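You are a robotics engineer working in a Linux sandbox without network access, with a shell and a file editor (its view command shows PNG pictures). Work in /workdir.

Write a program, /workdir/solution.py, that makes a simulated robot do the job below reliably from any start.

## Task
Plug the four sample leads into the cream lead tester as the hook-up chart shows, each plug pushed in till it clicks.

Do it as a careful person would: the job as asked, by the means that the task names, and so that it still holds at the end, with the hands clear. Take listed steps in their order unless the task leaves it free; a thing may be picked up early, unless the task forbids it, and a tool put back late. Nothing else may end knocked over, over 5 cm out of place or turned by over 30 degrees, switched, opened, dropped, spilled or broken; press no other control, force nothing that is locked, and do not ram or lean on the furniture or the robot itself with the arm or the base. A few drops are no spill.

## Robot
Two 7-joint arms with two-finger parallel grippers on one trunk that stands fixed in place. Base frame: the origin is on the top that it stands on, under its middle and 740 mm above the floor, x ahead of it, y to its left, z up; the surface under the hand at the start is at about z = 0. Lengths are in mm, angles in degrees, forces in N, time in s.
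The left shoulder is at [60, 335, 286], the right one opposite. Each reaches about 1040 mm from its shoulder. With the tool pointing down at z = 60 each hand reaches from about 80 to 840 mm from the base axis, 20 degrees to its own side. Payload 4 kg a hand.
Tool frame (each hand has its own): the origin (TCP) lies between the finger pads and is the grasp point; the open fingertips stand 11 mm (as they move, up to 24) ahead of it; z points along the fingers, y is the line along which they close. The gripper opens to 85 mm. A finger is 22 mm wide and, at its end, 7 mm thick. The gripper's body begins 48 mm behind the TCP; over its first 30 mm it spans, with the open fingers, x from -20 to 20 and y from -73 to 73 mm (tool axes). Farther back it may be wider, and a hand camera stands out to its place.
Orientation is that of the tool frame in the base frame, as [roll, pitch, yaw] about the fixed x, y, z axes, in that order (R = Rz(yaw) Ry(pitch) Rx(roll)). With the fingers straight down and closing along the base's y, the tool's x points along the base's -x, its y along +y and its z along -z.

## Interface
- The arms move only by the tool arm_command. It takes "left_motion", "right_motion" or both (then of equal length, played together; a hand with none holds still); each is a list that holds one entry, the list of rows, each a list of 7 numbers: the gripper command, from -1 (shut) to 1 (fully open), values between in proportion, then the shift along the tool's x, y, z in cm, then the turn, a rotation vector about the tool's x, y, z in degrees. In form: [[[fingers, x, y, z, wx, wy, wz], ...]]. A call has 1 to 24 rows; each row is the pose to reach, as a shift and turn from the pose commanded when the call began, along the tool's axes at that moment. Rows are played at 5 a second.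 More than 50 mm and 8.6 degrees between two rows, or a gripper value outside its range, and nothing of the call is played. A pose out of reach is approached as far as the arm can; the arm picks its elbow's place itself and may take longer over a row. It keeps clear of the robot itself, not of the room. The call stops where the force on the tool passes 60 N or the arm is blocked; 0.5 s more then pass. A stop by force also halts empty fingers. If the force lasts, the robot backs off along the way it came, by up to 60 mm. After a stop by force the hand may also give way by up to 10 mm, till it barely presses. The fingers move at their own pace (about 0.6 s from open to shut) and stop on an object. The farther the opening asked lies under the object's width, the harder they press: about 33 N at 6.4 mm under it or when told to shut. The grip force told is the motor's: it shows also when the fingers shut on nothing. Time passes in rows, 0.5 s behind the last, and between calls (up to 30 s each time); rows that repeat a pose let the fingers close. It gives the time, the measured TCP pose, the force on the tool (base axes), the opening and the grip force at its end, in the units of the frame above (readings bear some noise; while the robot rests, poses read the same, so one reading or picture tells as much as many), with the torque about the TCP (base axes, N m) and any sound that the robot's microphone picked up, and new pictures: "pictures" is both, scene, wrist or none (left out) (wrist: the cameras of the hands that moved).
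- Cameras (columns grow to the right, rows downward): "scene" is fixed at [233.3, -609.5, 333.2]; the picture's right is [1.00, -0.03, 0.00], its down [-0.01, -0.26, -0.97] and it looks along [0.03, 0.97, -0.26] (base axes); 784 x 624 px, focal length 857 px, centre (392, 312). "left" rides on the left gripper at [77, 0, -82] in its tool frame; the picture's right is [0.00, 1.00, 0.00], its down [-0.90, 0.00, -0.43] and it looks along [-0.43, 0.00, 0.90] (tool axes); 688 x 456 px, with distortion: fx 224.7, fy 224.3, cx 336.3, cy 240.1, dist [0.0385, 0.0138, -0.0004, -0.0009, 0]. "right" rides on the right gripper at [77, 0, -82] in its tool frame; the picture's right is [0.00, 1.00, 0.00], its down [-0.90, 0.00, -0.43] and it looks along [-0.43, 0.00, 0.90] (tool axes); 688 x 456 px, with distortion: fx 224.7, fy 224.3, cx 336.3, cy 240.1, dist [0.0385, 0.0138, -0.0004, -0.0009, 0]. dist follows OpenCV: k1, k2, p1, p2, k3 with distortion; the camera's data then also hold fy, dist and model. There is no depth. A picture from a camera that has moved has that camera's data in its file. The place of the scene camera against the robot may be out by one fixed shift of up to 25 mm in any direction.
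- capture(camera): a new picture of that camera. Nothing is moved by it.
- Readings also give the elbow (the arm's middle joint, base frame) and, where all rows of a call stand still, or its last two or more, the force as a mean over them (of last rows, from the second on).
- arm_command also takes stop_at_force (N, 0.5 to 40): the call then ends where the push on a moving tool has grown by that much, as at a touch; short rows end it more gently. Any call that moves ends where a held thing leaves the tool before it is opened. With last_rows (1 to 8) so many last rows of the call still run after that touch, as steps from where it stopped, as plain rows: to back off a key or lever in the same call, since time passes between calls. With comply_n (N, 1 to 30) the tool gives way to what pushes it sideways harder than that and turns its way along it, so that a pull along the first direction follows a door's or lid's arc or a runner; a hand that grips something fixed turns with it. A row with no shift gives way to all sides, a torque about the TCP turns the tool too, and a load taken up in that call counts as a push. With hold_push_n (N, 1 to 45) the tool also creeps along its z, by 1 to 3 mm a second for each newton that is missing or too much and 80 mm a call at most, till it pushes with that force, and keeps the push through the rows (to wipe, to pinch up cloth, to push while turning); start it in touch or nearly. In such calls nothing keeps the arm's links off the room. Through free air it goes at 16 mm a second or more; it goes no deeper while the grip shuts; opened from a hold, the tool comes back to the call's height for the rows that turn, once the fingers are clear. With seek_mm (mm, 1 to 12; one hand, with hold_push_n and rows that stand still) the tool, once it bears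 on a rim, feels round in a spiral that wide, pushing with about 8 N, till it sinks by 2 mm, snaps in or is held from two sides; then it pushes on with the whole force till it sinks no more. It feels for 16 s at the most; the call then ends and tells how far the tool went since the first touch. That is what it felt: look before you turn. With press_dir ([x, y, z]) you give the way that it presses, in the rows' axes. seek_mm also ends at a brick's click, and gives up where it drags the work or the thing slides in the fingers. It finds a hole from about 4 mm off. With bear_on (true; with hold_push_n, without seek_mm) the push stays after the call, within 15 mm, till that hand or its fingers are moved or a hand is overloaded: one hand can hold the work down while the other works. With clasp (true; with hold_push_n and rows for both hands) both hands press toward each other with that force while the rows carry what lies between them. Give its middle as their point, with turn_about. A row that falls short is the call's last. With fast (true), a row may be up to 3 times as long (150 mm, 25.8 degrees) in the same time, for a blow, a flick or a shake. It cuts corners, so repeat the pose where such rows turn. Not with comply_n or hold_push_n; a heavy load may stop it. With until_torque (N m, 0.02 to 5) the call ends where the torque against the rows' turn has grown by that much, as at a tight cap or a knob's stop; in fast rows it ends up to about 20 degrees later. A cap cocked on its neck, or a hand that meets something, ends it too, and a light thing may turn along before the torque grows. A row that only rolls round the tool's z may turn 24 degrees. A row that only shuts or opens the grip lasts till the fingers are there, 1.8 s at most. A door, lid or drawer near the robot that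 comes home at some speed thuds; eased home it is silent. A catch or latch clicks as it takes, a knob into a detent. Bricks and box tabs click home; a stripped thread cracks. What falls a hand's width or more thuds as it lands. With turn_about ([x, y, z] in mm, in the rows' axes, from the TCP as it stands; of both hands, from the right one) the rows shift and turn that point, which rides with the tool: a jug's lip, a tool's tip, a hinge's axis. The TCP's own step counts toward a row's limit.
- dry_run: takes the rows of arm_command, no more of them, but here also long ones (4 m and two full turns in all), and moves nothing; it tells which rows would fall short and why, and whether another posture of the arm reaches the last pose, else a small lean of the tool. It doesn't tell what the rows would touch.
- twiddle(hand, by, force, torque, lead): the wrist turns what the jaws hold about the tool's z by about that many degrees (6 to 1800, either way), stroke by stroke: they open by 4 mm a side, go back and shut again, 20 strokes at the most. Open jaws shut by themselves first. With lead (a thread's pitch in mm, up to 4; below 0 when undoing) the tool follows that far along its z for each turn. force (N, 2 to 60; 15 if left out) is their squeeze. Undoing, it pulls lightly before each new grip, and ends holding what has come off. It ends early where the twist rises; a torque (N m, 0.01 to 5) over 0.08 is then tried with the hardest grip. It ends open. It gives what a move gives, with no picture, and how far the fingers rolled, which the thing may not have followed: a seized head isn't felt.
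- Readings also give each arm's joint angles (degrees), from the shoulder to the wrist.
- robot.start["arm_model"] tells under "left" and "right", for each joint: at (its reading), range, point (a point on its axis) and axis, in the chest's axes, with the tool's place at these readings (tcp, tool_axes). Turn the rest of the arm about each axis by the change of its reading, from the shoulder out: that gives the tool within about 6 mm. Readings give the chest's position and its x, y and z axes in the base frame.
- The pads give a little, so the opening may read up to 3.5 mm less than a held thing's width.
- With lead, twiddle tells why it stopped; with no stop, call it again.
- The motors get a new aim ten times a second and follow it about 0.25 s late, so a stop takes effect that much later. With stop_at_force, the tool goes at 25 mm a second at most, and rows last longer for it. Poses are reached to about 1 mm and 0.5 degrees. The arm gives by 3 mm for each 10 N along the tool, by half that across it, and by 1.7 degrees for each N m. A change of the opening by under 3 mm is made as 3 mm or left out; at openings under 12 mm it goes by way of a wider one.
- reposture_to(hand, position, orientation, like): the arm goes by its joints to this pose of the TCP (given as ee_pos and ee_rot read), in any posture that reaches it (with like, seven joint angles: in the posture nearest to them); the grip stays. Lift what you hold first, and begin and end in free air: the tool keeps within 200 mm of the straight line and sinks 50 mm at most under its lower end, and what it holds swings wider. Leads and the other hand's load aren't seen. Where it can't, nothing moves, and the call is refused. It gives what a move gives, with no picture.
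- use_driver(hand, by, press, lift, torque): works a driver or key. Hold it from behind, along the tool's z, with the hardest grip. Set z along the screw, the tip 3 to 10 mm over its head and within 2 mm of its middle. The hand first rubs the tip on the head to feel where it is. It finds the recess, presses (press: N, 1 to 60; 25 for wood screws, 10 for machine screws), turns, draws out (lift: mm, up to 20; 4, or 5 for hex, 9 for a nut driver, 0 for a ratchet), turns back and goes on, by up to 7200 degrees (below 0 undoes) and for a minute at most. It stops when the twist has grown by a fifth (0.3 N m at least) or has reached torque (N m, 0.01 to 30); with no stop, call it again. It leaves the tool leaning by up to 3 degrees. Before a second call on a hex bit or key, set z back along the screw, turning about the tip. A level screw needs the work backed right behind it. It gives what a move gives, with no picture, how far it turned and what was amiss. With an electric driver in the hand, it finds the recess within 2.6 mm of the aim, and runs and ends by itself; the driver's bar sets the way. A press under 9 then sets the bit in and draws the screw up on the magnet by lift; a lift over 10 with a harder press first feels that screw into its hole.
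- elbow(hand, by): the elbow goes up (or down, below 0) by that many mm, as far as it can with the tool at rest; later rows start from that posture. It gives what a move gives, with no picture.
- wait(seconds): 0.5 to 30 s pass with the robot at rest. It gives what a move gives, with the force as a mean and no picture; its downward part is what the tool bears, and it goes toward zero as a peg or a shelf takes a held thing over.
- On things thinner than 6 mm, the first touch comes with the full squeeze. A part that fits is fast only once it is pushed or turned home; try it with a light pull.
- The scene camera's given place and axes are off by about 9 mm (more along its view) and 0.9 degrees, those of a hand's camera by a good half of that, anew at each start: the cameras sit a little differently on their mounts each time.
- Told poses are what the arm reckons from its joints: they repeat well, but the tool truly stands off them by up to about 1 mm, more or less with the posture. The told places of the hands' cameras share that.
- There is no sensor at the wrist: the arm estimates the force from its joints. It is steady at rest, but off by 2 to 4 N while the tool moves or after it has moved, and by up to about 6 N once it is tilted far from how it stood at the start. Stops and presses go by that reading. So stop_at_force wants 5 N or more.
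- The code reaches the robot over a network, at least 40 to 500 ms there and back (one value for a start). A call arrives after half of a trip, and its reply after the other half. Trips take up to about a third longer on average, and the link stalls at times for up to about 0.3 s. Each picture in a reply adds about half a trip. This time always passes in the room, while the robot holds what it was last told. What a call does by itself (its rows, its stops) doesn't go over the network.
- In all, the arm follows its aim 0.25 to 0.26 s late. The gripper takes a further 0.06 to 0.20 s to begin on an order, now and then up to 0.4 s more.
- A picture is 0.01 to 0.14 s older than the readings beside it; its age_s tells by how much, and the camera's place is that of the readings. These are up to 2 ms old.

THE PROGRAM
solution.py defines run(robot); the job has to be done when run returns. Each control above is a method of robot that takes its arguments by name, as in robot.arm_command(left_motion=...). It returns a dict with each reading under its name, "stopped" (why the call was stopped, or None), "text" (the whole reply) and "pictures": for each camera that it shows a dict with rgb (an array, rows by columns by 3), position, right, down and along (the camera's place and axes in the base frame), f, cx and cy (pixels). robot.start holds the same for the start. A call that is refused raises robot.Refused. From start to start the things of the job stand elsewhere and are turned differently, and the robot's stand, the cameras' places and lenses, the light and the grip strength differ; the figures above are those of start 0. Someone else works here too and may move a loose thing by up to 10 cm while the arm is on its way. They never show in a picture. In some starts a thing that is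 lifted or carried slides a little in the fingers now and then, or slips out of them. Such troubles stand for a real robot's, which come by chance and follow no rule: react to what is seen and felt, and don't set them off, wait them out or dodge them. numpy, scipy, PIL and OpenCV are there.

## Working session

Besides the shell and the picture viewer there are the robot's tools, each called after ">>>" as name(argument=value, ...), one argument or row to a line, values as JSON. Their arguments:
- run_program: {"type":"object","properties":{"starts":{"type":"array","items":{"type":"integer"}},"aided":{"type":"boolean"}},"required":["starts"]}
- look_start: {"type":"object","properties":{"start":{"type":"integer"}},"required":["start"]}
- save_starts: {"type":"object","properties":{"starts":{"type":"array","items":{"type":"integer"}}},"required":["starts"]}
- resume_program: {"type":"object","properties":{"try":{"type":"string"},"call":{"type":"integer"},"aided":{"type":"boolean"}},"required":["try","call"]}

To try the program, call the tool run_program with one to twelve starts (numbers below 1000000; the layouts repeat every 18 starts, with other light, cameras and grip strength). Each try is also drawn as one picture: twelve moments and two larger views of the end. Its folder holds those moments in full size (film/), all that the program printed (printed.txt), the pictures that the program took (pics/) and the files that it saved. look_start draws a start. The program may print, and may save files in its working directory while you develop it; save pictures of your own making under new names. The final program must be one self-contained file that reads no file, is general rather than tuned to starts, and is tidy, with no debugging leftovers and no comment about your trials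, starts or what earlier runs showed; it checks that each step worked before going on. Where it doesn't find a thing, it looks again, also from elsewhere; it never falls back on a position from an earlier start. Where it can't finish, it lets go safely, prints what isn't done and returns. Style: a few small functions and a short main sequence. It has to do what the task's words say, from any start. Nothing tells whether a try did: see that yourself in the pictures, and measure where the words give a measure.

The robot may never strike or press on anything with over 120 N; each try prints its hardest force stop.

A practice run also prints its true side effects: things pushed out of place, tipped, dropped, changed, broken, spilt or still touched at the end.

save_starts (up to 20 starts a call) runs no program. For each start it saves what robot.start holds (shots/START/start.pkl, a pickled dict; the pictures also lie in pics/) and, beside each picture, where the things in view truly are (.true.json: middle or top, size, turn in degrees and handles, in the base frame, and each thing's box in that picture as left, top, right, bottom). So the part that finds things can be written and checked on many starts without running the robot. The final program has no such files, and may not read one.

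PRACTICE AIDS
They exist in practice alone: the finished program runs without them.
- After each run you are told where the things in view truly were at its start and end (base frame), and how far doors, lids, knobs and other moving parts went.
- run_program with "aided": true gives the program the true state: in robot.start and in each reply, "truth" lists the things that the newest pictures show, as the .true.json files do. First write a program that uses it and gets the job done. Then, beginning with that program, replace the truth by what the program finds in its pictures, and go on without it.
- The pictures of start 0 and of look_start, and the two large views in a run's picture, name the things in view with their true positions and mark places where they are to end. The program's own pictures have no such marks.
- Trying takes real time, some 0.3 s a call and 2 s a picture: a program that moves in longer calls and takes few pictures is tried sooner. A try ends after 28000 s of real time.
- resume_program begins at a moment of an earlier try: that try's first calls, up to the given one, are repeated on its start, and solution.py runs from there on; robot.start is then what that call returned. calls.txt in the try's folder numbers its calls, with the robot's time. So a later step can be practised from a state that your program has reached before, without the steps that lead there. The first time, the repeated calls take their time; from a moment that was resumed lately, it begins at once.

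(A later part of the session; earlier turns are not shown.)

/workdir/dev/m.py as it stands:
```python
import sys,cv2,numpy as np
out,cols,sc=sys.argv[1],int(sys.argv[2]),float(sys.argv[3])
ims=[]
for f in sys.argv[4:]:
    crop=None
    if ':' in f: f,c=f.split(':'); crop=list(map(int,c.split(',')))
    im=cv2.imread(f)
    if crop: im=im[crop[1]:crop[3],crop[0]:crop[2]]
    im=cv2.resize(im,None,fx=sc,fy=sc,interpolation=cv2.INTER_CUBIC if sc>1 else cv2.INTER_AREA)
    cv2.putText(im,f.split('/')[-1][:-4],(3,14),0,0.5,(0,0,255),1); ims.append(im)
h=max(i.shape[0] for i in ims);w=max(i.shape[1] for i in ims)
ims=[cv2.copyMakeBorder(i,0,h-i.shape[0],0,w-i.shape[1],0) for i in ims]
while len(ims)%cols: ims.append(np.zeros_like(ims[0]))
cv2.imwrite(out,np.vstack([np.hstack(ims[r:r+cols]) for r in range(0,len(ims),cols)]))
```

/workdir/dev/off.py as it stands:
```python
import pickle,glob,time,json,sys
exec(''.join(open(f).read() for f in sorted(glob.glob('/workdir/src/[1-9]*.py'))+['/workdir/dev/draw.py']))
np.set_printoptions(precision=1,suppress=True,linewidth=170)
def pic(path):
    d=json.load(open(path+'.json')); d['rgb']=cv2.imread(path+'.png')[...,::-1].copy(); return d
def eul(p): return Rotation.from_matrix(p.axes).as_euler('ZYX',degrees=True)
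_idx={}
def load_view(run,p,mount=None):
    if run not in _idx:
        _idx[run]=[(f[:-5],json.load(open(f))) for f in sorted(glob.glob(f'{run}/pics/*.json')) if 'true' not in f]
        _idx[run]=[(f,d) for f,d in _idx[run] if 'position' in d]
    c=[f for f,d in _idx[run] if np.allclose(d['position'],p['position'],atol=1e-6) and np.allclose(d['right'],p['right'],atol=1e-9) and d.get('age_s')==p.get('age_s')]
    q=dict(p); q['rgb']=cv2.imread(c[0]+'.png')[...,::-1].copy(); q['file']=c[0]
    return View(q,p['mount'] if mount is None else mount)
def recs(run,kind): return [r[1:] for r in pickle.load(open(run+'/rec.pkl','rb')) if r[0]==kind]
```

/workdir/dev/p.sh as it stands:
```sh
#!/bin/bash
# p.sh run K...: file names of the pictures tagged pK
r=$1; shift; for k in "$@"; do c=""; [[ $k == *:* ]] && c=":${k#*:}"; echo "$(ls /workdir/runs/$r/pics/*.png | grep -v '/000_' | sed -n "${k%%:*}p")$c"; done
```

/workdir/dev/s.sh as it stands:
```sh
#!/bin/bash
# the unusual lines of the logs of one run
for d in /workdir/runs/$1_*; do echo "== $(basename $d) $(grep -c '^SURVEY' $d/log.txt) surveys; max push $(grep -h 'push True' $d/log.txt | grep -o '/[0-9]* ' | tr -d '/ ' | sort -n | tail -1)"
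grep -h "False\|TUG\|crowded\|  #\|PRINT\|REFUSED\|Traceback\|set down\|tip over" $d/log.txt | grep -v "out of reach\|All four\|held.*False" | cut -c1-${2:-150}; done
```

>>> run_program(
  starts=[48,50,51,41,43,46,53,44,45,55],
  aided=true,
)

```text
start 48: the program ran to its end; ended at 949 s after 345 calls; force stops 0; side effects: none; picture: runs/024_start48/film.png
truly, at the start (base frame, mm): red sample lead middle [323.0, 140.0, 3.0]; red lead plug middle [413.0, 175.0, 6.0], turned -82.0 degrees; red lead plug middle [420.0, 131.0, 6.0], turned -82.0 degrees; black sample lead middle [223.0, 31.0, 3.0]; black lead plug middle [319.0, 38.0, 6.0], turned -99.0 degrees; black lead plug middle [312.0, -5.0, 6.0], turned -99.0 degrees; yellow sample lead middle [218.0, -88.0, 3.0]; yellow lead plug middle [314.0, -96.0, 6.0], turned -108.0 degrees; yellow lead plug middle [301.0, -138.0, 6.0], turned -108.0 degrees; white sample lead middle [210.0, -243.0, 3.0]; white lead plug middle [305.0, -231.0, 6.0], turned -96.0 degrees; white lead plug middle [301.0, -275.0, 6.0], turned -96.0 degrees; green terminal block middle [333.0, -385.0, 20.0], turned -90.0 degrees; orange fuse carrier middle [285.0, -385.0, 20.0], turned -90.0 degrees; red lamp board middle [333.0, -435.0, 24.0], turned -90.0 degrees; yellow lamp board middle [237.0, -385.0, 24.0], turned -90.0 degrees
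truly, at the end (base frame, mm): red sample lead middle [291.0, -60.0, 39.0]; red lead plug middle [354.0, -164.0, 45.0], turned -91.0 degrees; red lead plug middle [355.0, 45.0, 45.0], turned -89.0 degrees; black sample lead middle [272.0, -57.0, 25.0]; black lead plug middle [355.0, -26.0, 45.0], turned -91.0 degrees; black lead plug middle [354.0, -128.0, 45.0], turned -92.0 degrees; yellow sample lead middle [271.0, -14.0, 29.0]; yellow lead plug middle [354.0, 81.0, 45.0], turned -87.0 degrees; yellow lead plug middle [354.0, -93.0, 45.0], turned -90.0 degrees; white sample lead middle [279.0, -95.0, 34.0]; white lead plug middle [355.0, 9.0, 45.0], turned -89.0 degrees; white lead plug middle [354.0, -201.0, 45.0], turned -90.0 degrees; orange terminal block middle [333.0, -485.0, 20.0], turned -90.0 degrees; blue relay board middle [285.0, -485.0, 22.0], turned -90.0 degrees; red lamp board middle [333.0, -435.0, 24.0], turned -90.0 degrees; blue relay board middle [237.0, -485.0, 22.0], turned -90.0 degrees
All four leads are plugged in.

start 50: the program ran to its end; ended at 1126 s after 434 calls; force stops 0; side effects: none; picture: runs/024_start50/film.png
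truly, at the start (base frame, mm): red sample lead middle [279.0, 119.0, 3.0]; red lead plug middle [366.0, 161.0, 6.0], turned -77.0 degrees; red lead plug middle [375.0, 118.0, 6.0], turned -77.0 degrees; black sample lead middle [164.0, -29.0, 4.0]; black lead plug middle [256.0, 5.0, 6.0], turned -84.0 degrees; black lead plug middle [259.0, -41.0, 8.0], turned -82.0 degrees; yellow sample lead middle [221.0, -67.0, 3.0]; yellow lead plug middle [317.0, -71.0, 6.0], turned -106.0 degrees; yellow lead plug middle [306.0, -114.0, 6.0], turned -107.0 degrees; white sample lead middle [167.0, -194.0, 3.0]; white lead plug middle [260.0, -170.0, 6.0], turned -88.0 degrees; white lead plug middle [261.0, -214.0, 6.0], turned -88.0 degrees; hook-up chart middle [571.0, -96.0, 140.0], turned -91.0 degrees; green terminal block middle [333.0, -385.0, 20.0], turned -90.0 degrees; cream lead tester middle [410.0, -78.0, 40.0], turned -87.0 degrees; orange fuse carrier middle [285.0, -385.0, 20.0], turned -90.0 degrees
truly, at the end (base frame, mm): red sample lead middle [289.0, -85.0, 40.0]; red lead plug middle [360.0, -186.0, 45.0], turned -87.0 degrees; red lead plug middle [349.0, 24.0, 45.0], turned -87.0 degrees; black sample lead middle [266.0, -99.0, 23.0]; black lead plug middle [353.0, -48.0, 45.0], turned -87.0 degrees; black lead plug middle [357.0, -150.0, 45.0], turned -88.0 degrees; yellow sample lead middle [270.0, -36.0, 25.0]; yellow lead plug middle [346.0, 59.0, 45.0], turned -85.0 degrees; yellow lead plug middle [356.0, -114.0, 45.0], turned -88.0 degrees; white sample lead middle [281.0, -121.0, 32.0]; white lead plug middle [351.0, -13.0, 45.0], turned -86.0 degrees; white lead plug middle [362.0, -222.0, 45.0], turned -88.0 degrees; orange terminal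 block middle [333.0, -485.0, 20.0], turned -90.0 degrees; blue relay board middle [285.0, -485.0, 22.0], turned -90.0 degrees; red lamp board middle [333.0, -435.0, 24.0], turned -90.0 degrees; leaflet middle [519.0, -690.0, 133.0], turned -90.0 degrees
socket A does not show in front of the plug
All four leads are plugged in.

start 51: the program ran to its end; ended at 1011 s after 409 calls; force stops 0; side effects: none; picture: runs/024_start51/film.png
truly, at the start (base frame, mm): red sample lead middle [98.0, 114.0, 3.0]; red lead plug middle [189.0, 83.0, 6.0], turned -121.0 degrees; red lead plug middle [166.0, 46.0, 6.0], turned -121.0 degrees; black sample lead middle [137.0, -2.0, 3.0]; black lead plug middle [226.0, 36.0, 6.0], turned -80.0 degrees; black lead plug middle [234.0, -7.0, 6.0], turned -80.0 degrees; yellow sample lead middle [150.0, -102.0, 3.0]; yellow lead plug middle [247.0, -97.0, 6.0], turned -100.0 degrees; yellow lead plug middle [239.0, -140.0, 6.0], turned -100.0 degrees; white sample lead middle [256.0, -224.0, 3.0]; white lead plug middle [345.0, -260.0, 6.0], turned -125.0 degrees; white lead plug middle [320.0, -296.0, 6.0], turned -125.0 degrees; hook-up chart middle [521.0, 35.0, 140.0], turned -82.0 degrees; cream lead tester middle [352.0, -55.0, 40.0], turned -94.0 degrees; green terminal block middle [283.0, -385.0, 20.0], turned -90.0 degrees; orange fuse carrier middle [235.0, -385.0, 20.0], turned -90.0 degrees
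truly, at the end (base frame, mm): red sample lead middle [222.0, -47.0, 31.0]; red lead plug middle [304.0, 53.0, 45.0], turned -92.0 degrees; red lead plug middle [289.0, -156.0, 45.0], turned -95.0 degrees; black sample lead middle [207.0, -62.0, 23.0]; black lead plug middle [300.0, -18.0, 45.0], turned -94.0 degrees; black lead plug middle [291.0, -120.0, 45.0], turned -95.0 degrees; yellow sample lead middle [218.0, 8.0, 29.0]; yellow lead plug middle [307.0, 89.0, 45.0], turned -92.0 degrees; yellow lead plug middle [295.0, -84.0, 45.0], turned -95.0 degrees; white sample lead middle [226.0, -73.0, 35.0]; white lead plug middle [302.0, 17.0, 45.0], turned -93.0 degrees; white lead plug middle [286.0, -192.0, 45.0], turned -94.0 degrees; leaflet middle [469.0, -690.0, 133.0], turned -90.0 degrees; orange terminal block middle [283.0, -485.0, 20.0], turned -90.0 degrees; blue relay board middle [235.0, -485.0, 22.0], turned -90.0 degrees; red lamp board middle [283.0, -435.0, 24.0], turned -90.0 degrees
socket A does not show in front of the plug
socket 3 does not show in front of the plug
All four leads are plugged in.

start 41: the program ran to its end; ended at 3015 s after 1042 calls; force stops 0; side effects: none; picture: runs/024_start41/film.png
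truly, at the start (base frame, mm): red sample lead middle [194.0, 173.0, 3.0]; red lead plug middle [265.0, 238.0, 6.0], turned -61.0 degrees; red lead plug middle [287.0, 200.0, 6.0], turned -61.0 degrees; black sample lead middle [260.0, 78.0, 4.0]; black lead plug middle [333.0, 142.0, 6.0], turned -61.0 degrees; black lead plug middle [351.0, 103.0, 6.0], turned -61.0 degrees; yellow sample lead middle [257.0, 23.0, 4.0]; yellow lead plug middle [347.0, 51.0, 6.0], turned -87.0 degrees; yellow lead plug middle [354.0, 14.0, 6.0], turned -83.0 degrees; white sample lead middle [277.0, -104.0, 3.0]; white lead plug middle [357.0, -51.0, 6.0], turned -69.0 degrees; white lead plug middle [372.0, -92.0, 6.0], turned -69.0 degrees; cream lead tester middle [450.0, 120.0, 40.0], turned -92.0 degrees; brown wire reel middle [620.0, 454.0, 25.0], turned -90.0 degrees; hook-up chart middle [612.0, 147.0, 140.0], turned -94.0 degrees; orange wire reel middle [632.0, 532.0, 25.0], turned -90.0 degrees
truly, at the end (base frame, mm): red sample lead middle [299.0, 155.0, 22.0]; red lead plug middle [392.0, 246.0, 44.0], turned -101.0 degrees; red lead plug middle [342.0, 43.0, 45.0], turned -106.0 degrees; black sample lead middle [287.0, 144.0, 16.0]; black lead plug middle [375.0, 177.0, 44.0], turned -107.0 degrees; black lead plug middle [351.0, 77.0, 45.0], turned -105.0 degrees; yellow sample lead middle [260.0, 136.0, 16.0]; yellow lead plug middle [331.0, 211.0, 7.0], turned -55.0 degrees; yellow lead plug middle [360.0, 112.0, 45.0], turned -103.0 degrees; white sample lead middle [291.0, 134.0, 29.0]; white lead plug middle [383.0, 211.0, 45.0], turned -103.0 degrees; white lead plug middle [333.0, 8.0, 45.0], turned -106.0 degrees; leaflet middle [569.0, -540.0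, 133.0], turned -90.0 degrees; green controller board middle [310.0, -540.0, 16.0], turned -90.0 degrees; blue relay board middle [335.0, -335.0, 22.0], turned -90.0 degrees; blue relay board middle [287.0, -335.0, 22.0], turned -90.0 degrees
the yellow plug has shifted in the fingers
the fingers shut to 0.0 mm, which is no hold on the plug
the fingers shut to 0.0 mm, which is no hold on the plug
the fingers shut to 0.0 mm, which is no hold on the plug
the right hand did not get to its place (out of reach)
the white plug has shifted in the fingers
the fingers shut to 0.0 mm, which is no hold on the plug
the fingers shut to 2.0 mm, which is no hold on the plug
the fingers shut to 0.0 mm, which is no hold on the plug
the fingers shut to 0.0 mm, which is no hold on the plug
something lies under the fingertips
something lies under the fingertips
the fingers shut to 0.0 mm, which is no hold on the plug
the fingers shut to 1.3 mm, which is no hold on the plug
the left hand did not get to its place (row 16 (left hand): touch)
the fingers shut to 2.3 mm, which is no hold on the plug
the right hand did not get to its place (row 16 (right hand): touch)
the fingers shut to 0.0 mm, which is no hold on the plug
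Not done: no plug is home in socket 1.

start 43: the program ran to its end; ended at 924 s after 356 calls; force stops 0; side effects: none; picture: runs/024_start43/film.png
truly, at the start (base frame, mm): red sample lead middle [371.0, 184.0, 3.0]; red lead plug middle [449.0, 240.0, 6.0], turned -67.0 degrees; red lead plug middle [466.0, 200.0, 6.0], turned -67.0 degrees; black sample lead middle [252.0, 79.0, 3.0]; black lead plug middle [348.0, 90.0, 6.0], turned -96.0 degrees; black lead plug middle [343.0, 47.0, 6.0], turned -96.0 degrees; yellow sample lead middle [257.0, -33.0, 7.0]; yellow lead plug middle [354.0, -30.0, 6.0], turned -104.0 degrees; yellow lead plug middle [343.0, -72.0, 6.0], turned -104.0 degrees; white sample lead middle [169.0, -79.0, 3.0]; white lead plug middle [264.0, -62.0, 6.0], turned -93.0 degrees; white lead plug middle [262.0, -106.0, 6.0], turned -93.0 degrees; hook-up chart middle [599.0, 26.0, 140.0], turned -88.0 degrees; brown wire reel middle [620.0, 354.0, 25.0], turned -90.0 degrees; cream lead tester middle [459.0, -49.0, 40.0], turned -87.0 degrees; green terminal block middle [383.0, -335.0, 20.0], turned -90.0 degrees
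truly, at the end (base frame, mm): red sample lead middle [337.0, -54.0, 36.0]; red lead plug middle [409.0, -156.0, 45.0], turned -87.0 degrees; red lead plug middle [400.0, 53.0, 45.0], turned -87.0 degrees; black sample lead middle [317.0, -79.0, 26.0]; black lead plug middle [402.0, -18.0, 45.0], turned -88.0 degrees; black lead plug middle [407.0, -120.0, 45.0], turned -87.0 degrees; yellow sample lead middle [319.0, 0.0, 24.0]; yellow lead plug middle [398.0, 89.0, 45.0], turned -85.0 degrees; yellow lead plug middle [404.0, -84.0, 44.0], turned -90.0 degrees; white sample lead middle [332.0, -95.0, 29.0]; white lead plug middle [401.0, 17.0, 45.0], turned -87.0 degrees; white lead plug middle [410.0, -192.0, 45.0], turned -89.0 degrees; blue relay board middle [335.0, -435.0, 22.0], turned -90.0 degrees; blue relay board middle [287.0, -435.0, 22.0], turned -90.0 degrees; orange terminal block middle [383.0, -435.0, 20.0], turned -90.0 degrees; green controller board middle [310.0, -640.0, 16.0], turned -90.0 degrees
All four leads are plugged in.

start 46: the program ran to its end; ended at 997 s after 343 calls; force stops 0; side effects: none; picture: runs/024_start46/film.png
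truly, at the start (base frame, mm): red sample lead middle [250.0, 144.0, 3.0]; red lead plug middle [347.0, 136.0, 6.0], turned -108.0 degrees; red lead plug middle [333.0, 94.0, 6.0], turned -108.0 degrees; black sample lead middle [272.0, 48.0, 3.0]; black lead plug middle [361.0, 12.0, 6.0], turned -125.0 degrees; black lead plug middle [336.0, -24.0, 6.0], turned -125.0 degrees; yellow sample lead middle [221.0, -69.0, 3.0]; yellow lead plug middle [317.0, -76.0, 6.0], turned -107.0 degrees; yellow lead plug middle [304.0, -118.0, 6.0], turned -107.0 degrees; white sample lead middle [365.0, -276.0, 3.0]; white lead plug middle [460.0, -260.0, 6.0], turned -94.0 degrees; white lead plug middle [457.0, -304.0, 6.0], turned -94.0 degrees; hook-up chart middle [593.0, -114.0, 140.0], turned -85.0 degrees; green terminal block middle [383.0, -385.0, 20.0], turned -90.0 degrees; orange fuse carrier middle [335.0, -385.0, 20.0], turned -90.0 degrees; red lamp board middle [383.0, -435.0, 24.0], turned -90.0 degrees
truly, at the end (base frame, mm): red sample lead middle [325.0, -63.0, 37.0]; red lead plug middle [388.0, -170.0, 45.0], turned -92.0 degrees; red lead plug middle [392.0, 40.0, 45.0], turned -90.0 degrees; black sample lead middle [308.0, -61.0, 25.0]; black lead plug middle [391.0, -32.0, 45.0], turned -91.0 degrees; black lead plug middle [389.0, -134.0, 45.0], turned -92.0 degrees; yellow sample lead middle [307.0, -18.0, 31.0]; yellow lead plug middle [392.0, 75.0, 45.0], turned -89.0 degrees; yellow lead plug middle [390.0, -98.0, 45.0], turned -91.0 degrees; white sample lead middle [325.0, -99.0, 38.0]; white lead plug middle [388.0, -206.0, 45.0], turned -92.0 degrees; white lead plug middle [391.0, 4.0, 45.0], turned -91.0 degrees; blue relay board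 middle [335.0, -485.0, 22.0], turned -90.0 degrees; blue relay board middle [287.0, -485.0, 22.0], turned -90.0 degrees; orange terminal block middle [383.0, -485.0, 20.0], turned -90.0 degrees; green lamp board middle [335.0, -435.0, 24.0], turned -90.0 degrees
All four leads are plugged in.

start 53: the program ran to its end; ended at 1118 s after 463 calls; force stops 0; side effects: none; picture: runs/024_start53/film.png
truly, at the start (base frame, mm): red sample lead middle [222.0, 202.0, 3.0]; red lead plug middle [314.0, 172.0, 6.0], turned -121.0 degrees; red lead plug middle [291.0, 135.0, 6.0], turned -121.0 degrees; black sample lead middle [262.0, 72.0, 3.0]; black lead plug middle [358.0, 78.0, 6.0], turned -99.0 degrees; black lead plug middle [351.0, 35.0, 6.0], turned -99.0 degrees; yellow sample lead middle [220.0, -93.0, 3.0]; yellow lead plug middle [302.0, -40.0, 6.0], turned -71.0 degrees; yellow lead plug middle [317.0, -82.0, 6.0], turned -71.0 degrees; white sample lead middle [362.0, -258.0, 3.0]; white lead plug middle [449.0, -216.0, 6.0], turned -77.0 degrees; white lead plug middle [459.0, -259.0, 6.0], turned -77.0 degrees; hook-up chart middle [630.0, -84.0, 140.0], turned -98.0 degrees; cream lead tester middle [460.0, -13.0, 40.0], turned -93.0 degrees; green terminal block middle [383.0, -335.0, 20.0], turned -90.0 degrees; orange fuse carrier middle [335.0, -335.0, 20.0], turned -90.0 degrees
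truly, at the end (base frame, mm): red sample lead middle [334.0, -1.0, 33.0]; red lead plug middle [418.0, 97.0, 45.0], turned -93.0 degrees; red lead plug middle [401.0, -112.0, 45.0], turned -96.0 degrees; black sample lead middle [326.0, 0.0, 25.0]; black lead plug middle [413.0, 26.0, 45.0], turned -95.0 degrees; black lead plug middle [404.0, -76.0, 45.0], turned -97.0 degrees; yellow sample lead middle [332.0, 44.0, 29.0]; yellow lead plug middle [422.0, 133.0, 45.0], turned -93.0 degrees; yellow lead plug middle [407.0, -40.0, 45.0], turned -95.0 degrees; white sample lead middle [342.0, -37.0, 35.0]; white lead plug middle [398.0, -148.0, 45.0], turned -96.0 degrees; white lead plug middle [416.0, 61.0, 45.0], turned -95.0 degrees; blue relay board middle [335.0, -435.0, 22.0], turned -90.0 degrees; blue relay board middle [287.0, -435.0, 22.0], turned -90.0 degrees; orange terminal block middle [383.0, -435.0, 20.0], turned -90.0 degrees; leaflet middle [569.0, -640.0, 133.0], turned -90.0 degrees
the red plug did not click into socket 2
All four leads are plugged in.

start 44: the program ran to its end; ended at 833 s after 335 calls; force stops 0; side effects: none; picture: runs/024_start44/film.png
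truly, at the start (base frame, mm): red sample lead middle [232.0, 28.0, 3.0]; red lead plug middle [297.0, 99.0, 6.0], turned -56.0 degrees; red lead plug middle [322.0, 62.0, 6.0], turned -56.0 degrees; black sample lead middle [223.0, -58.0, 6.0]; black lead plug middle [300.0, 5.0, 6.0], turned -63.0 degrees; black lead plug middle [317.0, -45.0, 7.0], turned -67.0 degrees; yellow sample lead middle [252.0, -72.0, 4.0]; yellow lead plug middle [348.0, -87.0, 6.0], turned -111.0 degrees; yellow lead plug middle [330.0, -127.0, 6.0], turned -114.0 degrees; white sample lead middle [228.0, -276.0, 3.0]; white lead plug middle [305.0, -218.0, 6.0], turned -66.0 degrees; white lead plug middle [323.0, -258.0, 6.0], turned -66.0 degrees; cream lead tester middle [448.0, -48.0, 40.0], turned -89.0 degrees; hook-up chart middle [603.0, -118.0, 140.0], turned -81.0 degrees; green terminal block middle [383.0, -385.0, 20.0], turned -90.0 degrees; orange fuse carrier middle [335.0, -385.0, 20.0], turned -90.0 degrees
truly, at the end (base frame, mm): red sample lead middle [318.0, -50.0, 31.0]; red lead plug middle [391.0, 55.0, 45.0], turned -88.0 degrees; red lead plug middle [395.0, -154.0, 45.0], turned -90.0 degrees; black sample lead middle [304.0, -69.0, 23.0]; black lead plug middle [392.0, -17.0, 45.0], turned -89.0 degrees; black lead plug middle [394.0, -118.0, 45.0], turned -90.0 degrees; yellow sample lead middle [310.0, 3.0, 25.0]; yellow lead plug middle [390.0, 91.0, 45.0], turned -87.0 degrees; yellow lead plug middle [394.0, -82.0, 45.0], turned -90.0 degrees; white sample lead middle [318.0, -87.0, 33.0]; white lead plug middle [392.0, 19.0, 45.0], turned -89.0 degrees; white lead plug middle [396.0, -190.0, 45.0], turned -89.0 degrees; blue relay board middle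 [335.0, -485.0, 22.0], turned -90.0 degrees; blue relay board middle [287.0, -485.0, 22.0], turned -90.0 degrees; orange terminal block middle [383.0, -485.0, 20.0], turned -90.0 degrees; green lamp board middle [335.0, -435.0, 24.0], turned -90.0 degrees
All four leads are plugged in.

start 45: the program ran to its end; ended at 880 s after 346 calls; force stops 0; side effects: none; picture: runs/024_start45/film.png
truly, at the start (base frame, mm): red sample lead middle [191.0, 74.0, 3.0]; red lead plug middle [284.0, 100.0, 6.0], turned -87.0 degrees; red lead plug middle [286.0, 56.0, 6.0], turned -87.0 degrees; black sample lead middle [280.0, 26.0, 3.0]; black lead plug middle [376.0, 47.0, 6.0], turned -96.0 degrees; black lead plug middle [372.0, 4.0, 6.0], turned -96.0 degrees; yellow sample lead middle [229.0, -93.0, 3.0]; yellow lead plug middle [325.0, -104.0, 6.0], turned -110.0 degrees; yellow lead plug middle [310.0, -145.0, 6.0], turned -110.0 degrees; white sample lead middle [312.0, -230.0, 3.0]; white lead plug middle [408.0, -233.0, 6.0], turned -105.0 degrees; white lead plug middle [397.0, -276.0, 6.0], turned -105.0 degrees; green terminal block middle [383.0, -385.0, 20.0], turned -90.0 degrees; orange fuse carrier middle [335.0, -385.0, 20.0], turned -90.0 degrees; red lamp board middle [383.0, -435.0, 24.0], turned -90.0 degrees; green lamp board middle [335.0, -435.0, 24.0], turned -90.0 degrees
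truly, at the end (base frame, mm): red sample lead middle [332.0, -36.0, 34.0]; red lead plug middle [409.0, 67.0, 45.0], turned -89.0 degrees; red lead plug middle [407.0, -142.0, 45.0], turned -91.0 degrees; black sample lead middle [323.0, -42.0, 25.0]; black lead plug middle [409.0, -4.0, 45.0], turned -91.0 degrees; black lead plug middle [407.0, -106.0, 45.0], turned -92.0 degrees; yellow sample lead middle [327.0, 6.0, 30.0]; yellow lead plug middle [409.0, 103.0, 45.0], turned -89.0 degrees; yellow lead plug middle [408.0, -71.0, 45.0], turned -90.0 degrees; white sample lead middle [343.0, -72.0, 36.0]; white lead plug middle [407.0, -178.0, 45.0], turned -91.0 degrees; white lead plug middle [409.0, 32.0, 45.0], turned -91.0 degrees; blue relay board middle [335.0, -485.0, 22.0], turned -90.0 degrees; blue relay board middle [287.0, -485.0, 22.0], turned -90.0 degrees; orange terminal block middle [383.0, -485.0, 20.0], turned -90.0 degrees; green lamp board middle [335.0, -435.0, 24.0], turned -90.0 degrees
All four leads are plugged in.

start 55: the program ran to its end; ended at 898 s after 315 calls; force stops 0; side effects: none; picture: runs/024_start55/film.png
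truly, at the start (base frame, mm): red sample lead middle [256.0, 61.0, 4.0]; red lead plug middle [314.0, 138.0, 6.0], turned -52.0 degrees; red lead plug middle [343.0, 104.0, 6.0], turned -49.0 degrees; black sample lead middle [251.0, 30.0, 5.0]; black lead plug middle [345.0, 32.0, 7.0], turned -100.0 degrees; black lead plug middle [341.0, -1.0, 6.0], turned -98.0 degrees; yellow sample lead middle [248.0, -80.0, 3.0]; yellow lead plug middle [340.0, -48.0, 6.0], turned -84.0 degrees; yellow lead plug middle [344.0, -92.0, 6.0], turned -84.0 degrees; white sample lead middle [265.0, -217.0, 3.0]; white lead plug middle [354.0, -181.0, 6.0], turned -81.0 degrees; white lead plug middle [361.0, -224.0, 6.0], turned -81.0 degrees; cream lead tester middle [443.0, -24.0, 40.0], turned -91.0 degrees; green terminal block middle [383.0, -335.0, 20.0], turned -90.0 degrees; hook-up chart middle [618.0, -32.0, 140.0], turned -75.0 degrees; red lamp board middle [383.0, -385.0, 24.0], turned -90.0 degrees
truly, at the end (base frame, mm): red sample lead middle [314.0, -21.0, 31.0]; red lead plug middle [389.0, 82.0, 45.0], turned -89.0 degrees; red lead plug middle [386.0, -128.0, 45.0], turned -92.0 degrees; black sample lead middle [304.0, -19.0, 25.0]; black lead plug middle [388.0, 10.0, 45.0], turned -91.0 degrees; black lead plug middle [387.0, -91.0, 45.0], turned -93.0 degrees; yellow sample lead middle [306.0, 24.0, 28.0]; yellow lead plug middle [390.0, 118.0, 45.0], turned -89.0 degrees; yellow lead plug middle [387.0, -56.0, 45.0], turned -90.0 degrees; white sample lead middle [312.0, -57.0, 34.0]; white lead plug middle [389.0, 46.0, 45.0], turned -90.0 degrees; white lead plug middle [386.0, -164.0, 45.0], turned -91.0 degrees; blue relay board middle [335.0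, -435.0, 22.0], turned -90.0 degrees; blue relay board middle [287.0, -435.0, 22.0], turned -90.0 degrees; orange terminal block middle [383.0, -435.0, 20.0], turned -90.0 degrees; leaflet middle [569.0, -640.0, 133.0], turned -90.0 degrees
All four leads are plugged in.
```

```bash
cd /workdir && for n in 48 50 51 43 46 53 44 45 55; do dev/s.sh 024 170 | sed -n "/start$n/,/^==/p" | sed '$d' ; done; grep -A3 "in hand.* aim" runs/024_start53/log.txt | grep -B2 -A1 "push False" | head -8| cut -c1-200
```

```text
== 024_start48 10 surveys; max push 24
  grasp 4 l TUG  cost 162 [-119.8   -0.6   19.1] [0.5 0.  0. ] 20.0 entry [0. 0.]
  set down 191 [-183.6  171.3] ()
== 024_start50 14 surveys; max push 22
  grasp 2 l TUG  cost 102 [-40.    0.6  19.1] [4. 0. 0.] 20.0 entry [ -0. -12.]
  set down 109 [-105.1  -20.1] ()
  grasp 3 l TUG  cost 96 [-29.5   0.2  22.4] [-1.  0.  0.] 20.0 entry [-12.   0.]
  set down 135 [-136.9  -20. ] ()
  grasp 4 r SQ crowded cost 45 [-10.9  -0.   21.7] [-0.7 15.  -0. ] 22 entry [-0. 12.]
  grasp 5 l TUG  cost 120 [-63.9  -0.6  19.1] [-40.7   0.    0. ] 20.0 entry [0. 0.]
      # 190 arm_ ['row 14 (left hand): touch']
  set down 193 [-148.4  -19.2] ()
  set down 230 [-70.1 -20. ] ()
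PRINT 230 socket A does not show in front of the plug
  grasp 10 l TUG  cost 138 [-87.9  -2.2  19.1] [16.8  0.   0. ] 20.0 entry [0. 0.]
  set down 356 [-149.5  182.6] ()
  grasp 11 r SQ crowded cost 18 [-5.  -2.  19.7] [ 8.8 -0.   0. ] 27 entry [0. 0.]
== 024_start51 12 surveys; max push 22
      # 155 arm_ ['row 10 (left hand): touch']
  set down 157 [-76.2 -20. ] ()
PRINT 157 socket A does not show in front of the plug
  grasp 7 l TUG  cost 136 [ 0.   0.  19.7] [-86.6   0.    0. ] 45.400000000000006 entry [0. 0.]
  set down 289 [ -84.6 -170.1] ()
  set down 323 [-157.1  100. ] ()
PRINT 323 socket 3 does not show in front of the plug
      # 400 arm_ ['row 15 (left hand): touch']
      # 402 arm_ ['row 4 (left hand): touch']
== 024_start43 10 surveys; max push 22
  grasp 5 l TUG  cost 114 [-56.    1.1  19.1] [42.8  0.   0. ] 20.0 entry [-0. 12.]
  set down 233 [-185.8   72.2] ()
== 024_start46 10 surveys; max push 25
  grasp 6 r TUG  cost 144 [-95.9   2.2  19.1] [-7.9  0.   0. ] 20.0 entry [0. 0.]
  set down 264 [-127.2 -187.6] ()
  grasp 7 l SQ crowded cost 22 [-5.  -0.  19.7] [-3.5  0.  -0. ] 22 entry [0. 0.]
== 024_start53 11 surveys; max push 23
  push False 208 1.0/1 2.9/6 3.6/12 4.7/17 5.2/23 6.1/28 12.5/24 17.2/23 | yz [ 3.4 -1.6] F [ 3.8 -1.6] helper [-4.3, -5.7, 40.7]
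  push False 220 1.7/1 6.6/2 10.5/1 11.6/8 11.7/14 11.7/21 11.6/27 12.3/34 20.1/28 | yz [ 0.9 -0.6] F [0.1 1.6] helper [-3.4, -7.5, 39.8]
  push False 228 1.2/-0 5.6/-0 10.4/-2 15.6/-0 18.1/2 | yz [-0.4  0. ] F [-0.4  1.1] helper [-3.4, -7.4, 39.8]
  push False 236 1.9/1 6.5/1 10.1/0 15.0/1 18.8/1 | yz [-0.1 -0.3] F [ 0.5 -1.1] helper [-3.4, -7.3, 39.8]
  push False 244 1.0/2 5.5/1 10.8/0 14.5/0 19.2/1 | yz [ 0.5 -0.1] F [ 0.1 -1.5] helper [-3.3, -7.3, 39.8]
  push False 252 1.6/1 5.7/1 9.9/1 14.9/1 18.9/3 | yz [ 0.8 -0.5] F [1.3 1. ] helper [-3.3, -7.3, 39.7]
  push False 260 1.6/-0 6.2/0 10.2/-1 14.9/-0 19.5/-1 | yz [-0.7 -0.3] F [ 0.6 -1. ] helper [-3.3, -7.1, 39.8]
  push False 268 1.4/0 5.7/1 10.4/0 14.3/1 17.6/4 | yz [ 0.2 -0.9] F [-0.  -0.9] helper [-3.1, -7.2, 39.7]
  set down 277 [-150.  110.] ()
PRINT 277 the red plug did not click into socket 2
      # 318 arm_ ['row 2 (right hand): touch']
  grasp 7 r TUG  cost 116 [-40.    0.6  19.1] [40.7  0.   0. ] 20.0 entry [0. 0.]
      # 378 arm_ ['row 6 (right hand): touch']
      # 380 arm_ ['row 4 (right hand): touch']
      # 382 arm_ ['row 8 (right hand): touch']
      # 384 arm_ ['row 7 (right hand): touch']
  set down 386 [-141.7 -153.9] ()
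== 024_start44 10 surveys; max push 28
      # 106 dry_ ['left hand would fall short: row 2, 3 (row 2: joint 6 at its ']
      # 107 dry_ ['left hand would fall short: row 3 (row 3: the arm would meet']
      # 108 dry_ ['left hand would fall short: row 3 (row 3: the arm would meet']
      # 109 dry_ ['every row is in reach']
  tip over 114 [-80.4 -20. ] ()
== 024_start45 10 surveys; max push 21
  grasp 4 r TUG  cost 110 [-48.    0.   19.1] [12.4  0.   0. ] 20.0 entry [  0. -12.]
  set down 197 [-201.4   93.2] ()
--
  in hand p50 [  5.   -0.  -19.7] 14.8 nose -0.75 aim [-0.6 -1.8] ERR [-0.4  0.6 -0.9] tilt 94 [37.0, 52.0]
  push False 208 1.0/1 2.9/6 3.6/12 4.7/17 5.2/23 6.1/28 12.5/24 17.2/23 | yz [ 3.4 -1.6] F [ 3.8 -1.6] helper [-4.3, -5.7, 40.7]
  push False 220 1.7/1 6.6/2 10.5/1 11.6/8 11.7/14 11.7/21 11.6/27 12.3/34 20.1/28 | yz [ 0.9 -0.6] F [0.1 1.6] helper [-3.4, -7.5, 39.8]
  push False 228 1.2/-0 5.6/-0 10.4/-2 15.6/-0 18.1/2 | yz [-0.4  0. ] F [-0.4  1.1] helper [-3.4, -7.4, 39.8]
--
```

```bash
cd /workdir && cut -c1-175 runs/024_start41/log.txt | grep -v "^calib\|^chart\|push True" | sed -n '1,62p'
```

```text
SURVEY 23 p17 90s [404.2 122.4] -2.3   w(-40,-174,20) b(-52,-20,30) b(-71,17,28) w(-23,-215,21) y(-46,-109,7) y(-54,-73,5) r(-121,74,29) r(-144,111,29)
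 move black [-52.3 -19.8] -> B
  inspect p18 black 0.99 z6.0 [28.6  0.  -0. ] TRUE bla [ 0.9 -0.7 -0. ] yaw 29 tilt 88 [0.0, 13.0]
  grasp 0 r SQ  cost 0 [-5.  -0.  19.7] [28.6 -0.  -0. ] 27 entry [0. 0.]
  in hand p21 [  4.7  -0.  -19.8] 14.8 nose -0.25 aim [ 0.2 -0.4] ERR [0.8 0.4 0.1] tilt 89 [39.0, 52.0]
SURVEY 58 p23 178s [404.2 122.5] -2.3 B  w(-40,-174,20) b(-61,24,34) w(-23,-215,21) y(-46,-109,6) r(-120,74,29) y(-51,-72,3) r(-144,111,30)
 move black [-61.   23.6] -> 4
  inspect p24 black 0.98 z6.0 [33.9  0.  -0. ] TRUE bla [ 0.8  0.1 -0. ] yaw 34 tilt 90 [0.0, 12.0]
  grasp 1 r SQ  cost 0 [-5.   0.  19.7] [33.9 -0.  -0. ] 27 entry [0. 0.]
  in hand p27 [  5.6  -0.  -19.7] 14.8 nose -0.25 aim [ 0.3 -0.5] ERR [0.3 0.1 0.8] tilt 90 [39.0, 52.0]
SURVEY 93 p29 266s [404.3 122.3] -2.3 4B  w(-40,-174,21) w(-23,-214,21) y(-47,-107,-13) r(-120,73,29) y(-41,-65,-27) r(-144,111,29)
 move yellow [-41.5 -64.5] -> 1
  inspect p30 yellow 0.93 z6.0 [-22.2  -0.   -0. ] TRUE yel [-0.9 -0.5 -0. ] yaw -23 tilt 90 [0.0, 12.0]
  grasp 2 l SQ  cost 18 [-10.9  -0.   21.7] [-22.2  15.   -0. ] 27 entry [-12.  24.]
  in hand p33 [  5.4   0.  -24.1] 14.8 nose 8.5 aim [0. 0.] ERR [ 5.5 -0.3  0.4] tilt 94 [33.0, 48.0]
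      # 119 arm_ ['left hand out of reach, approached as far as the arm can: row 2 (row 2: joint 4 at its end (1 is at the shoulder); short by 5.0 mm and 0.0 degrees)']
      # 120 arm_ ['left hand out of reach, approached as far as the arm can: row 3 (row 3: joint 4 at its end (1 is at the shoulder); short by 7.0 mm and 0.0 degrees)']
  set down 122 [-55.7 140.1] ()
PRINT 122 the yellow plug has shifted in the fingers
SURVEY 126 p35 369s [404.3 122.5] -2.3 4B  w(-40,-174,21) y(-38,133,27) w(-23,-214,21) r(-144,111,31) y(-94,-87,-67) r(-121,74,29)
 move yellow [-93.6 -87.3] -> A
  inspect p36 yellow 0.98 z7.4 [-66.3   9.6   5.5] TRUE yel [ 0.1 -0.9  0.4] yaw -66 tilt 78 [-2.0, 19.0]
  grasp 3 r SQ  cost 10 [-5.2  0.1 20.7] [-66.3  -9.6   5.5] 27 entry [28. -0.]
PRINT 139 the fingers shut to 0.0 mm, which is no hold on the plug
SURVEY 144 p40 417s [406.  121.8] -2.4 4B  w(-40,-174,20) y(-94,-78,-62) y(-38,133,26) r(-144,111,33) w(-23,-215,21) r(-121,73,30)
 move red [-120.7   73.5] -> C
  inspect p41 red 0.97 z6.0 [29.7  0.  -0. ] TRUE red [ 1.4 -0.1 -0. ] yaw 29 tilt 90 [0.0, 12.0]
  grasp 4 r SQ  cost 9 [-5.  -2.  19.7] [29.7 -0.  -0. ] 27 entry [  0. -12.]
  in hand p44 [  4.5   0.  -19.6] 14.8 nose 0.0 aim [-1.4 -0.5] ERR [ 0.7 -0.  -0. ] tilt 90 [39.0, 51.0]
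SURVEY 182 p46 521s [404.2 122.3] -2.3 4BC  w(-40,-174,21) w(-23,-214,21) r(-138,95,76) y(-94,64,29) y(-93,-81,-30|89)
 move red [-137.9   94.6] -> 2
  inspect p47 red 0.98 z6.0 [74.2  0.  -0. ] TRUE red [ 0.9 -0.4 -0. ] yaw 74 tilt 90 [0.0, 12.0]
  grasp 5 r SQ  cost 0 [-5.  -0.  19.7] [74.2 -0.  -0. ] 27 entry [0. 0.]
  in hand p50 [  6.    0.  -19.4] 14.8 nose -0.5 aim [ 0.1 -0.1] ERR [-0.2 -0.8 -0.3] tilt 94 [37.0, 52.0]
SURVEY 220 p52 615s [404.6 122.5] -2.3 24BC  w(-40,-174,21) w(-23,-215,21) y(-79,32,36|81) y(-98,-93,-35)
 move yellow [-78.8  31.5] -> 1
  inspect p53 yellow 0.87 z8.8 [26.1 15.8 89.1] TRUE yel [-1.   0.8  0.9] yaw -64 tilt 76 [-2.0, 22.0]
  grasp 6 l SQ  cost 0 [-5.  19.7  0. ] [ 26.1 -15.8  -0.9] 27 entry [-12. -36.]
PRINT 235 the fingers shut to 0.0 mm, which is no hold on the plug
SURVEY 240 p57 671s [404.6 122.4] -2.3 24BC  w(-23,-214,20) w(-40,-174,20) y(-65,56,13) y(-91,-81,-33)
 move yellow [-65.2  55.7] -> 1
  inspect p58 yellow 0.95 z13.7 [ 9.1 14.4  5.9] TRUE yel [-0.7 -0.1  1.1] yaw 8 tilt 76 [4.0, 26.0]
  grasp 7 l SQ  cost 5 [-5.   0.  19.7] [  9.1 -14.4   5.9] 27 entry [-48.  24.]
PRINT 256 the fingers shut to 0.0 mm, which is no hold on the plug
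SURVEY 261 p62 729s [404.3 122.5] -2.3 24BC  w(-23,-215,21) w(-40,-174,20) y(-42,57,5|88) y(-89,-81,-51)
 move white [ -40.4 -174.2] -> 3
  inspect p63 white 0.98 z6.0 [20.8  0.   0. ] TRUE whi [ 1. -1. -0.] yaw 21 tilt 90 [0.0, 12.0]
  grasp 8 r SQ  cost 0 [-5.   0.  19.7] [20.8 -0.   0. ] 27 entry [0. 0.]
  in hand p66 [  4.9   0.  -20.1] 14.8 nose 0.0 aim [ 0.3 -0.5] ERR [ 0.7 -0.1  0.8] tilt 90 [40.0, 52.0]
      # 301 arm_ ['right hand out of reach, approached as far as the arm can: row 12 (row 12: joint 4 at its end (1 is at the shoulder); short by 12.0 mm and 1.0 degrees)']
SURVEY 297 p72 844s [404.3 122.3] -2.3 234BC  y(-42,57,-1|87) w(-84,-102,-60) y(-115,54,177|58)
 move white [ -83.9 -101.7] -> D
  inspect p73 white 0.82 z6.0 [-57.4   0.    0. ] TRUE whi [ 1.1 -0.8 -0. ] yaw -57 tilt 89 [0.0, 13.0]
  grasp 9 r SQ  cost 52 [-5.  -2.  19.7] [-57.4  -0.    0. ] 27 entry [ -0. -12.]
PRINT 310 the right hand did not get to its place (out of reach)
SURVEY 315 p81 900s [406.2 122. ] -2.4 234BC  y(-43,57,-0|87) w(-84,-101,-61|84) y(-118,55,177|44)
 move white [ -83.9 -101. ] -> D
  inspect p82 white 0.8 z6.0 [-57.5   0.    0. ] TRUE whi [ 0.9 -0.6 -0. ] yaw -57 tilt 89 [0.0, 13.0]
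  grasp 10 r SQ  cost 125 [-18.7  -2.   21.9] [-57.5  30.    0. ] 27 entry [ 14. -12.]
  in hand p85 [  5.2   0.  -28.8] 14.8 nose -11.75 aim [0. 0.] ERR [-16.3  -0.1   0.4] tilt 90 [30.0, 42.0]
  set down 348 [ -83.9 -150. ] ()
PRINT 348 the white plug has shifted in the fingers
```

```bash
cd /workdir && python3 dev/m.py v/b.png 3 0.95 $(dev/p.sh 024_start41 16 17 23 29 32 35 38 46 55)
```

```text
(no output)
```

View /workdir/v/b.png

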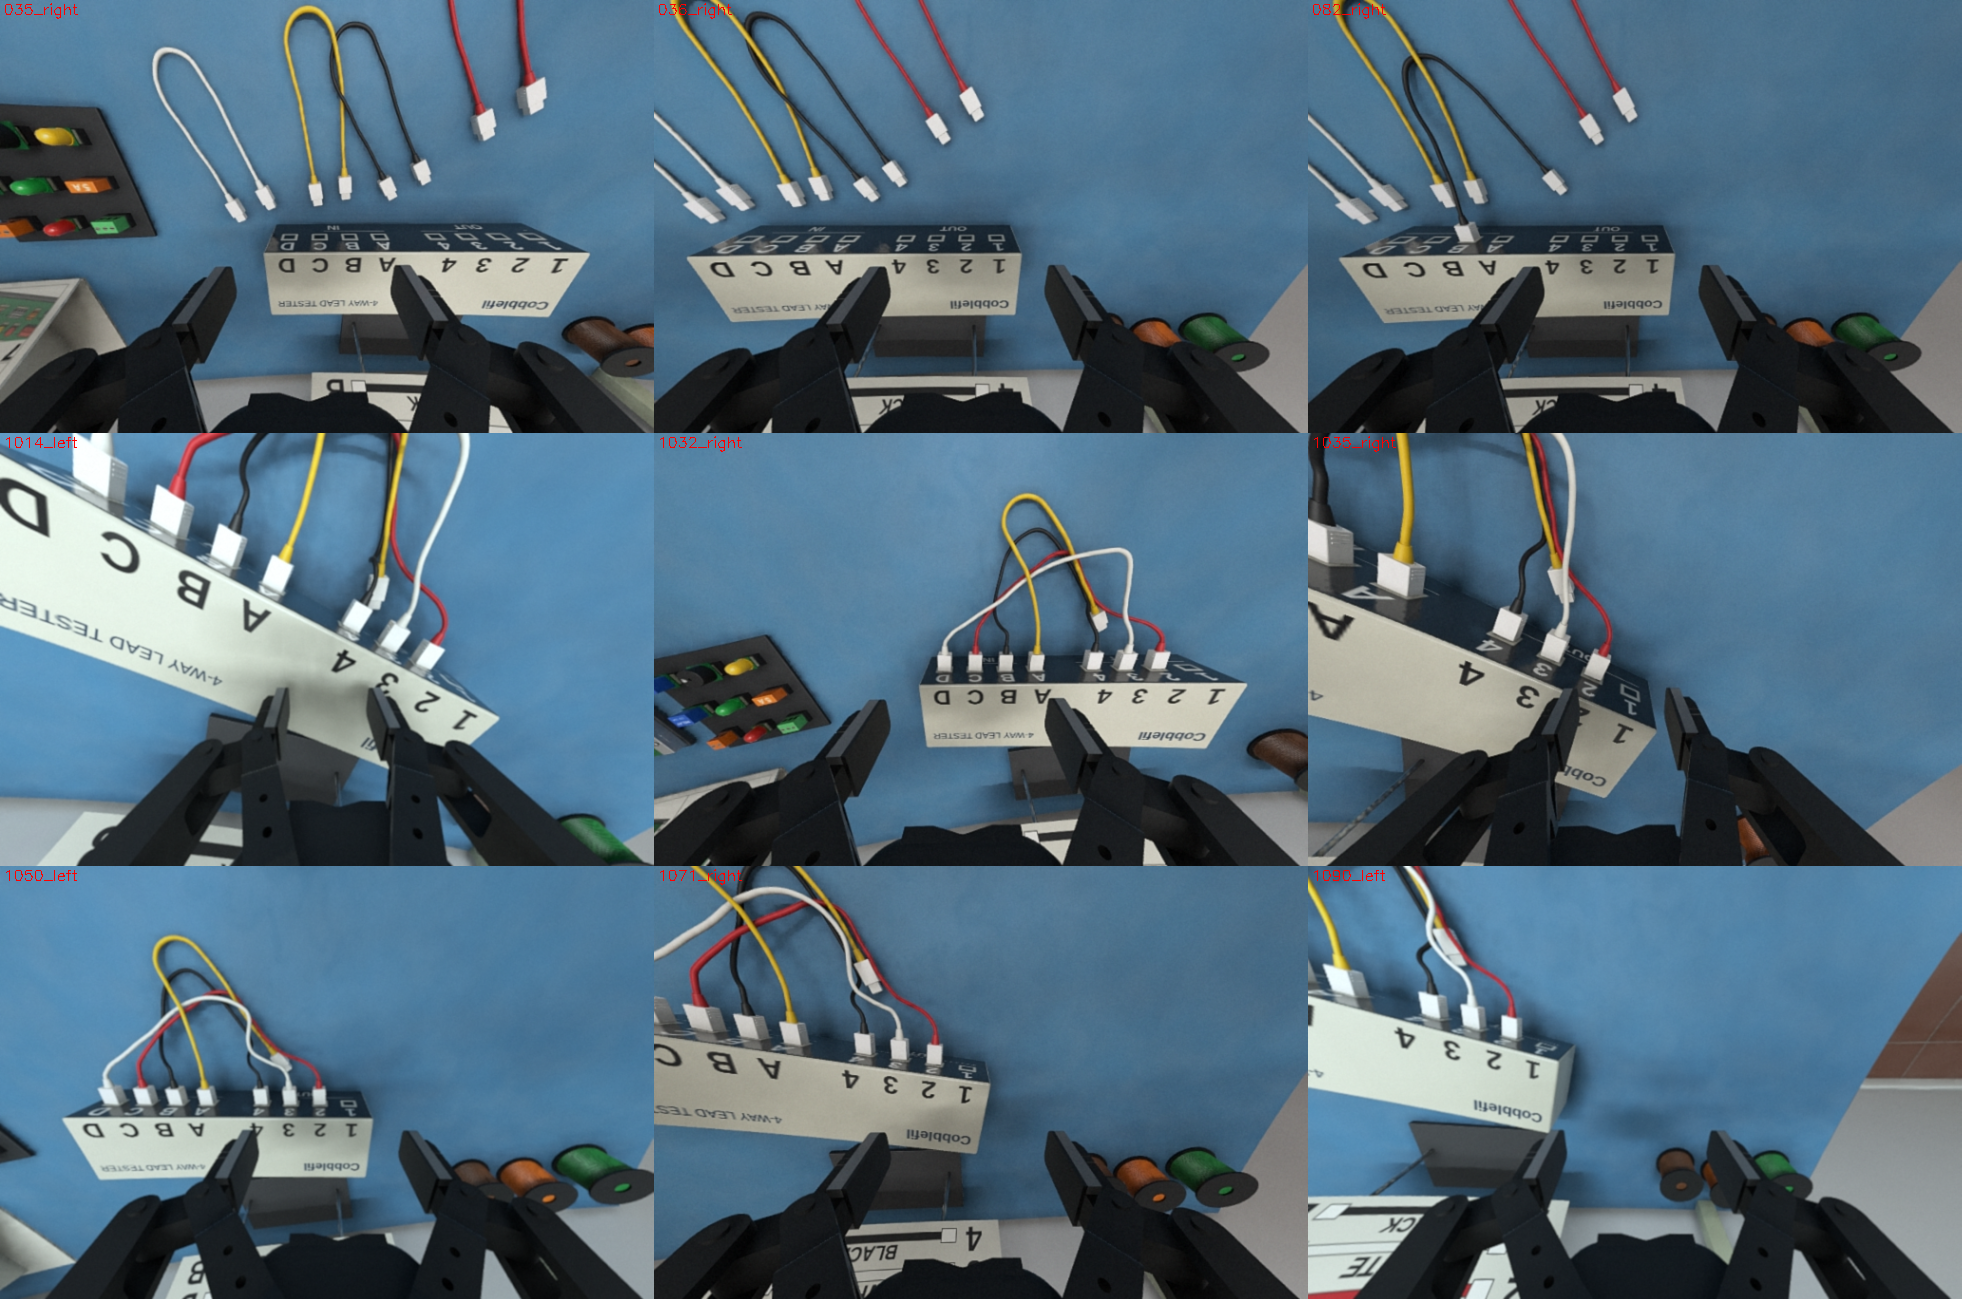

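```bash
cd /workdir && sed -i 's#ls /workdir#ls -v /workdir#' dev/p.sh && python3 dev/t8.py runs/024_start41:2,3,6,7,10 && python3 dev/m.py v/b.png 4 1.2 $(dev/p.sh 024_start41 29:130,0,530,280 33:150,100,550,380 35:130,0,530,280 38:130,0,530,280 46:130,0,530,280 52:130,0,530,280 55:130,0,530,280 60:130,0,530,280)
```

```text
2 yellow SQ False 18 [-22.2  15.   -0. ] 0.5; 3 yellow SQ False 10 [-66.3  -9.6   5.5] 0.4; 6 yellow SQ False 0 [ 26.1 -15.8  -0.9] 0.4; 7 yellow SQ False 5 [  9.1 -14.4   5.9] 0.4; 10 white SQ False 51 [-57.5  -0.    0. ] 0.4; 
```

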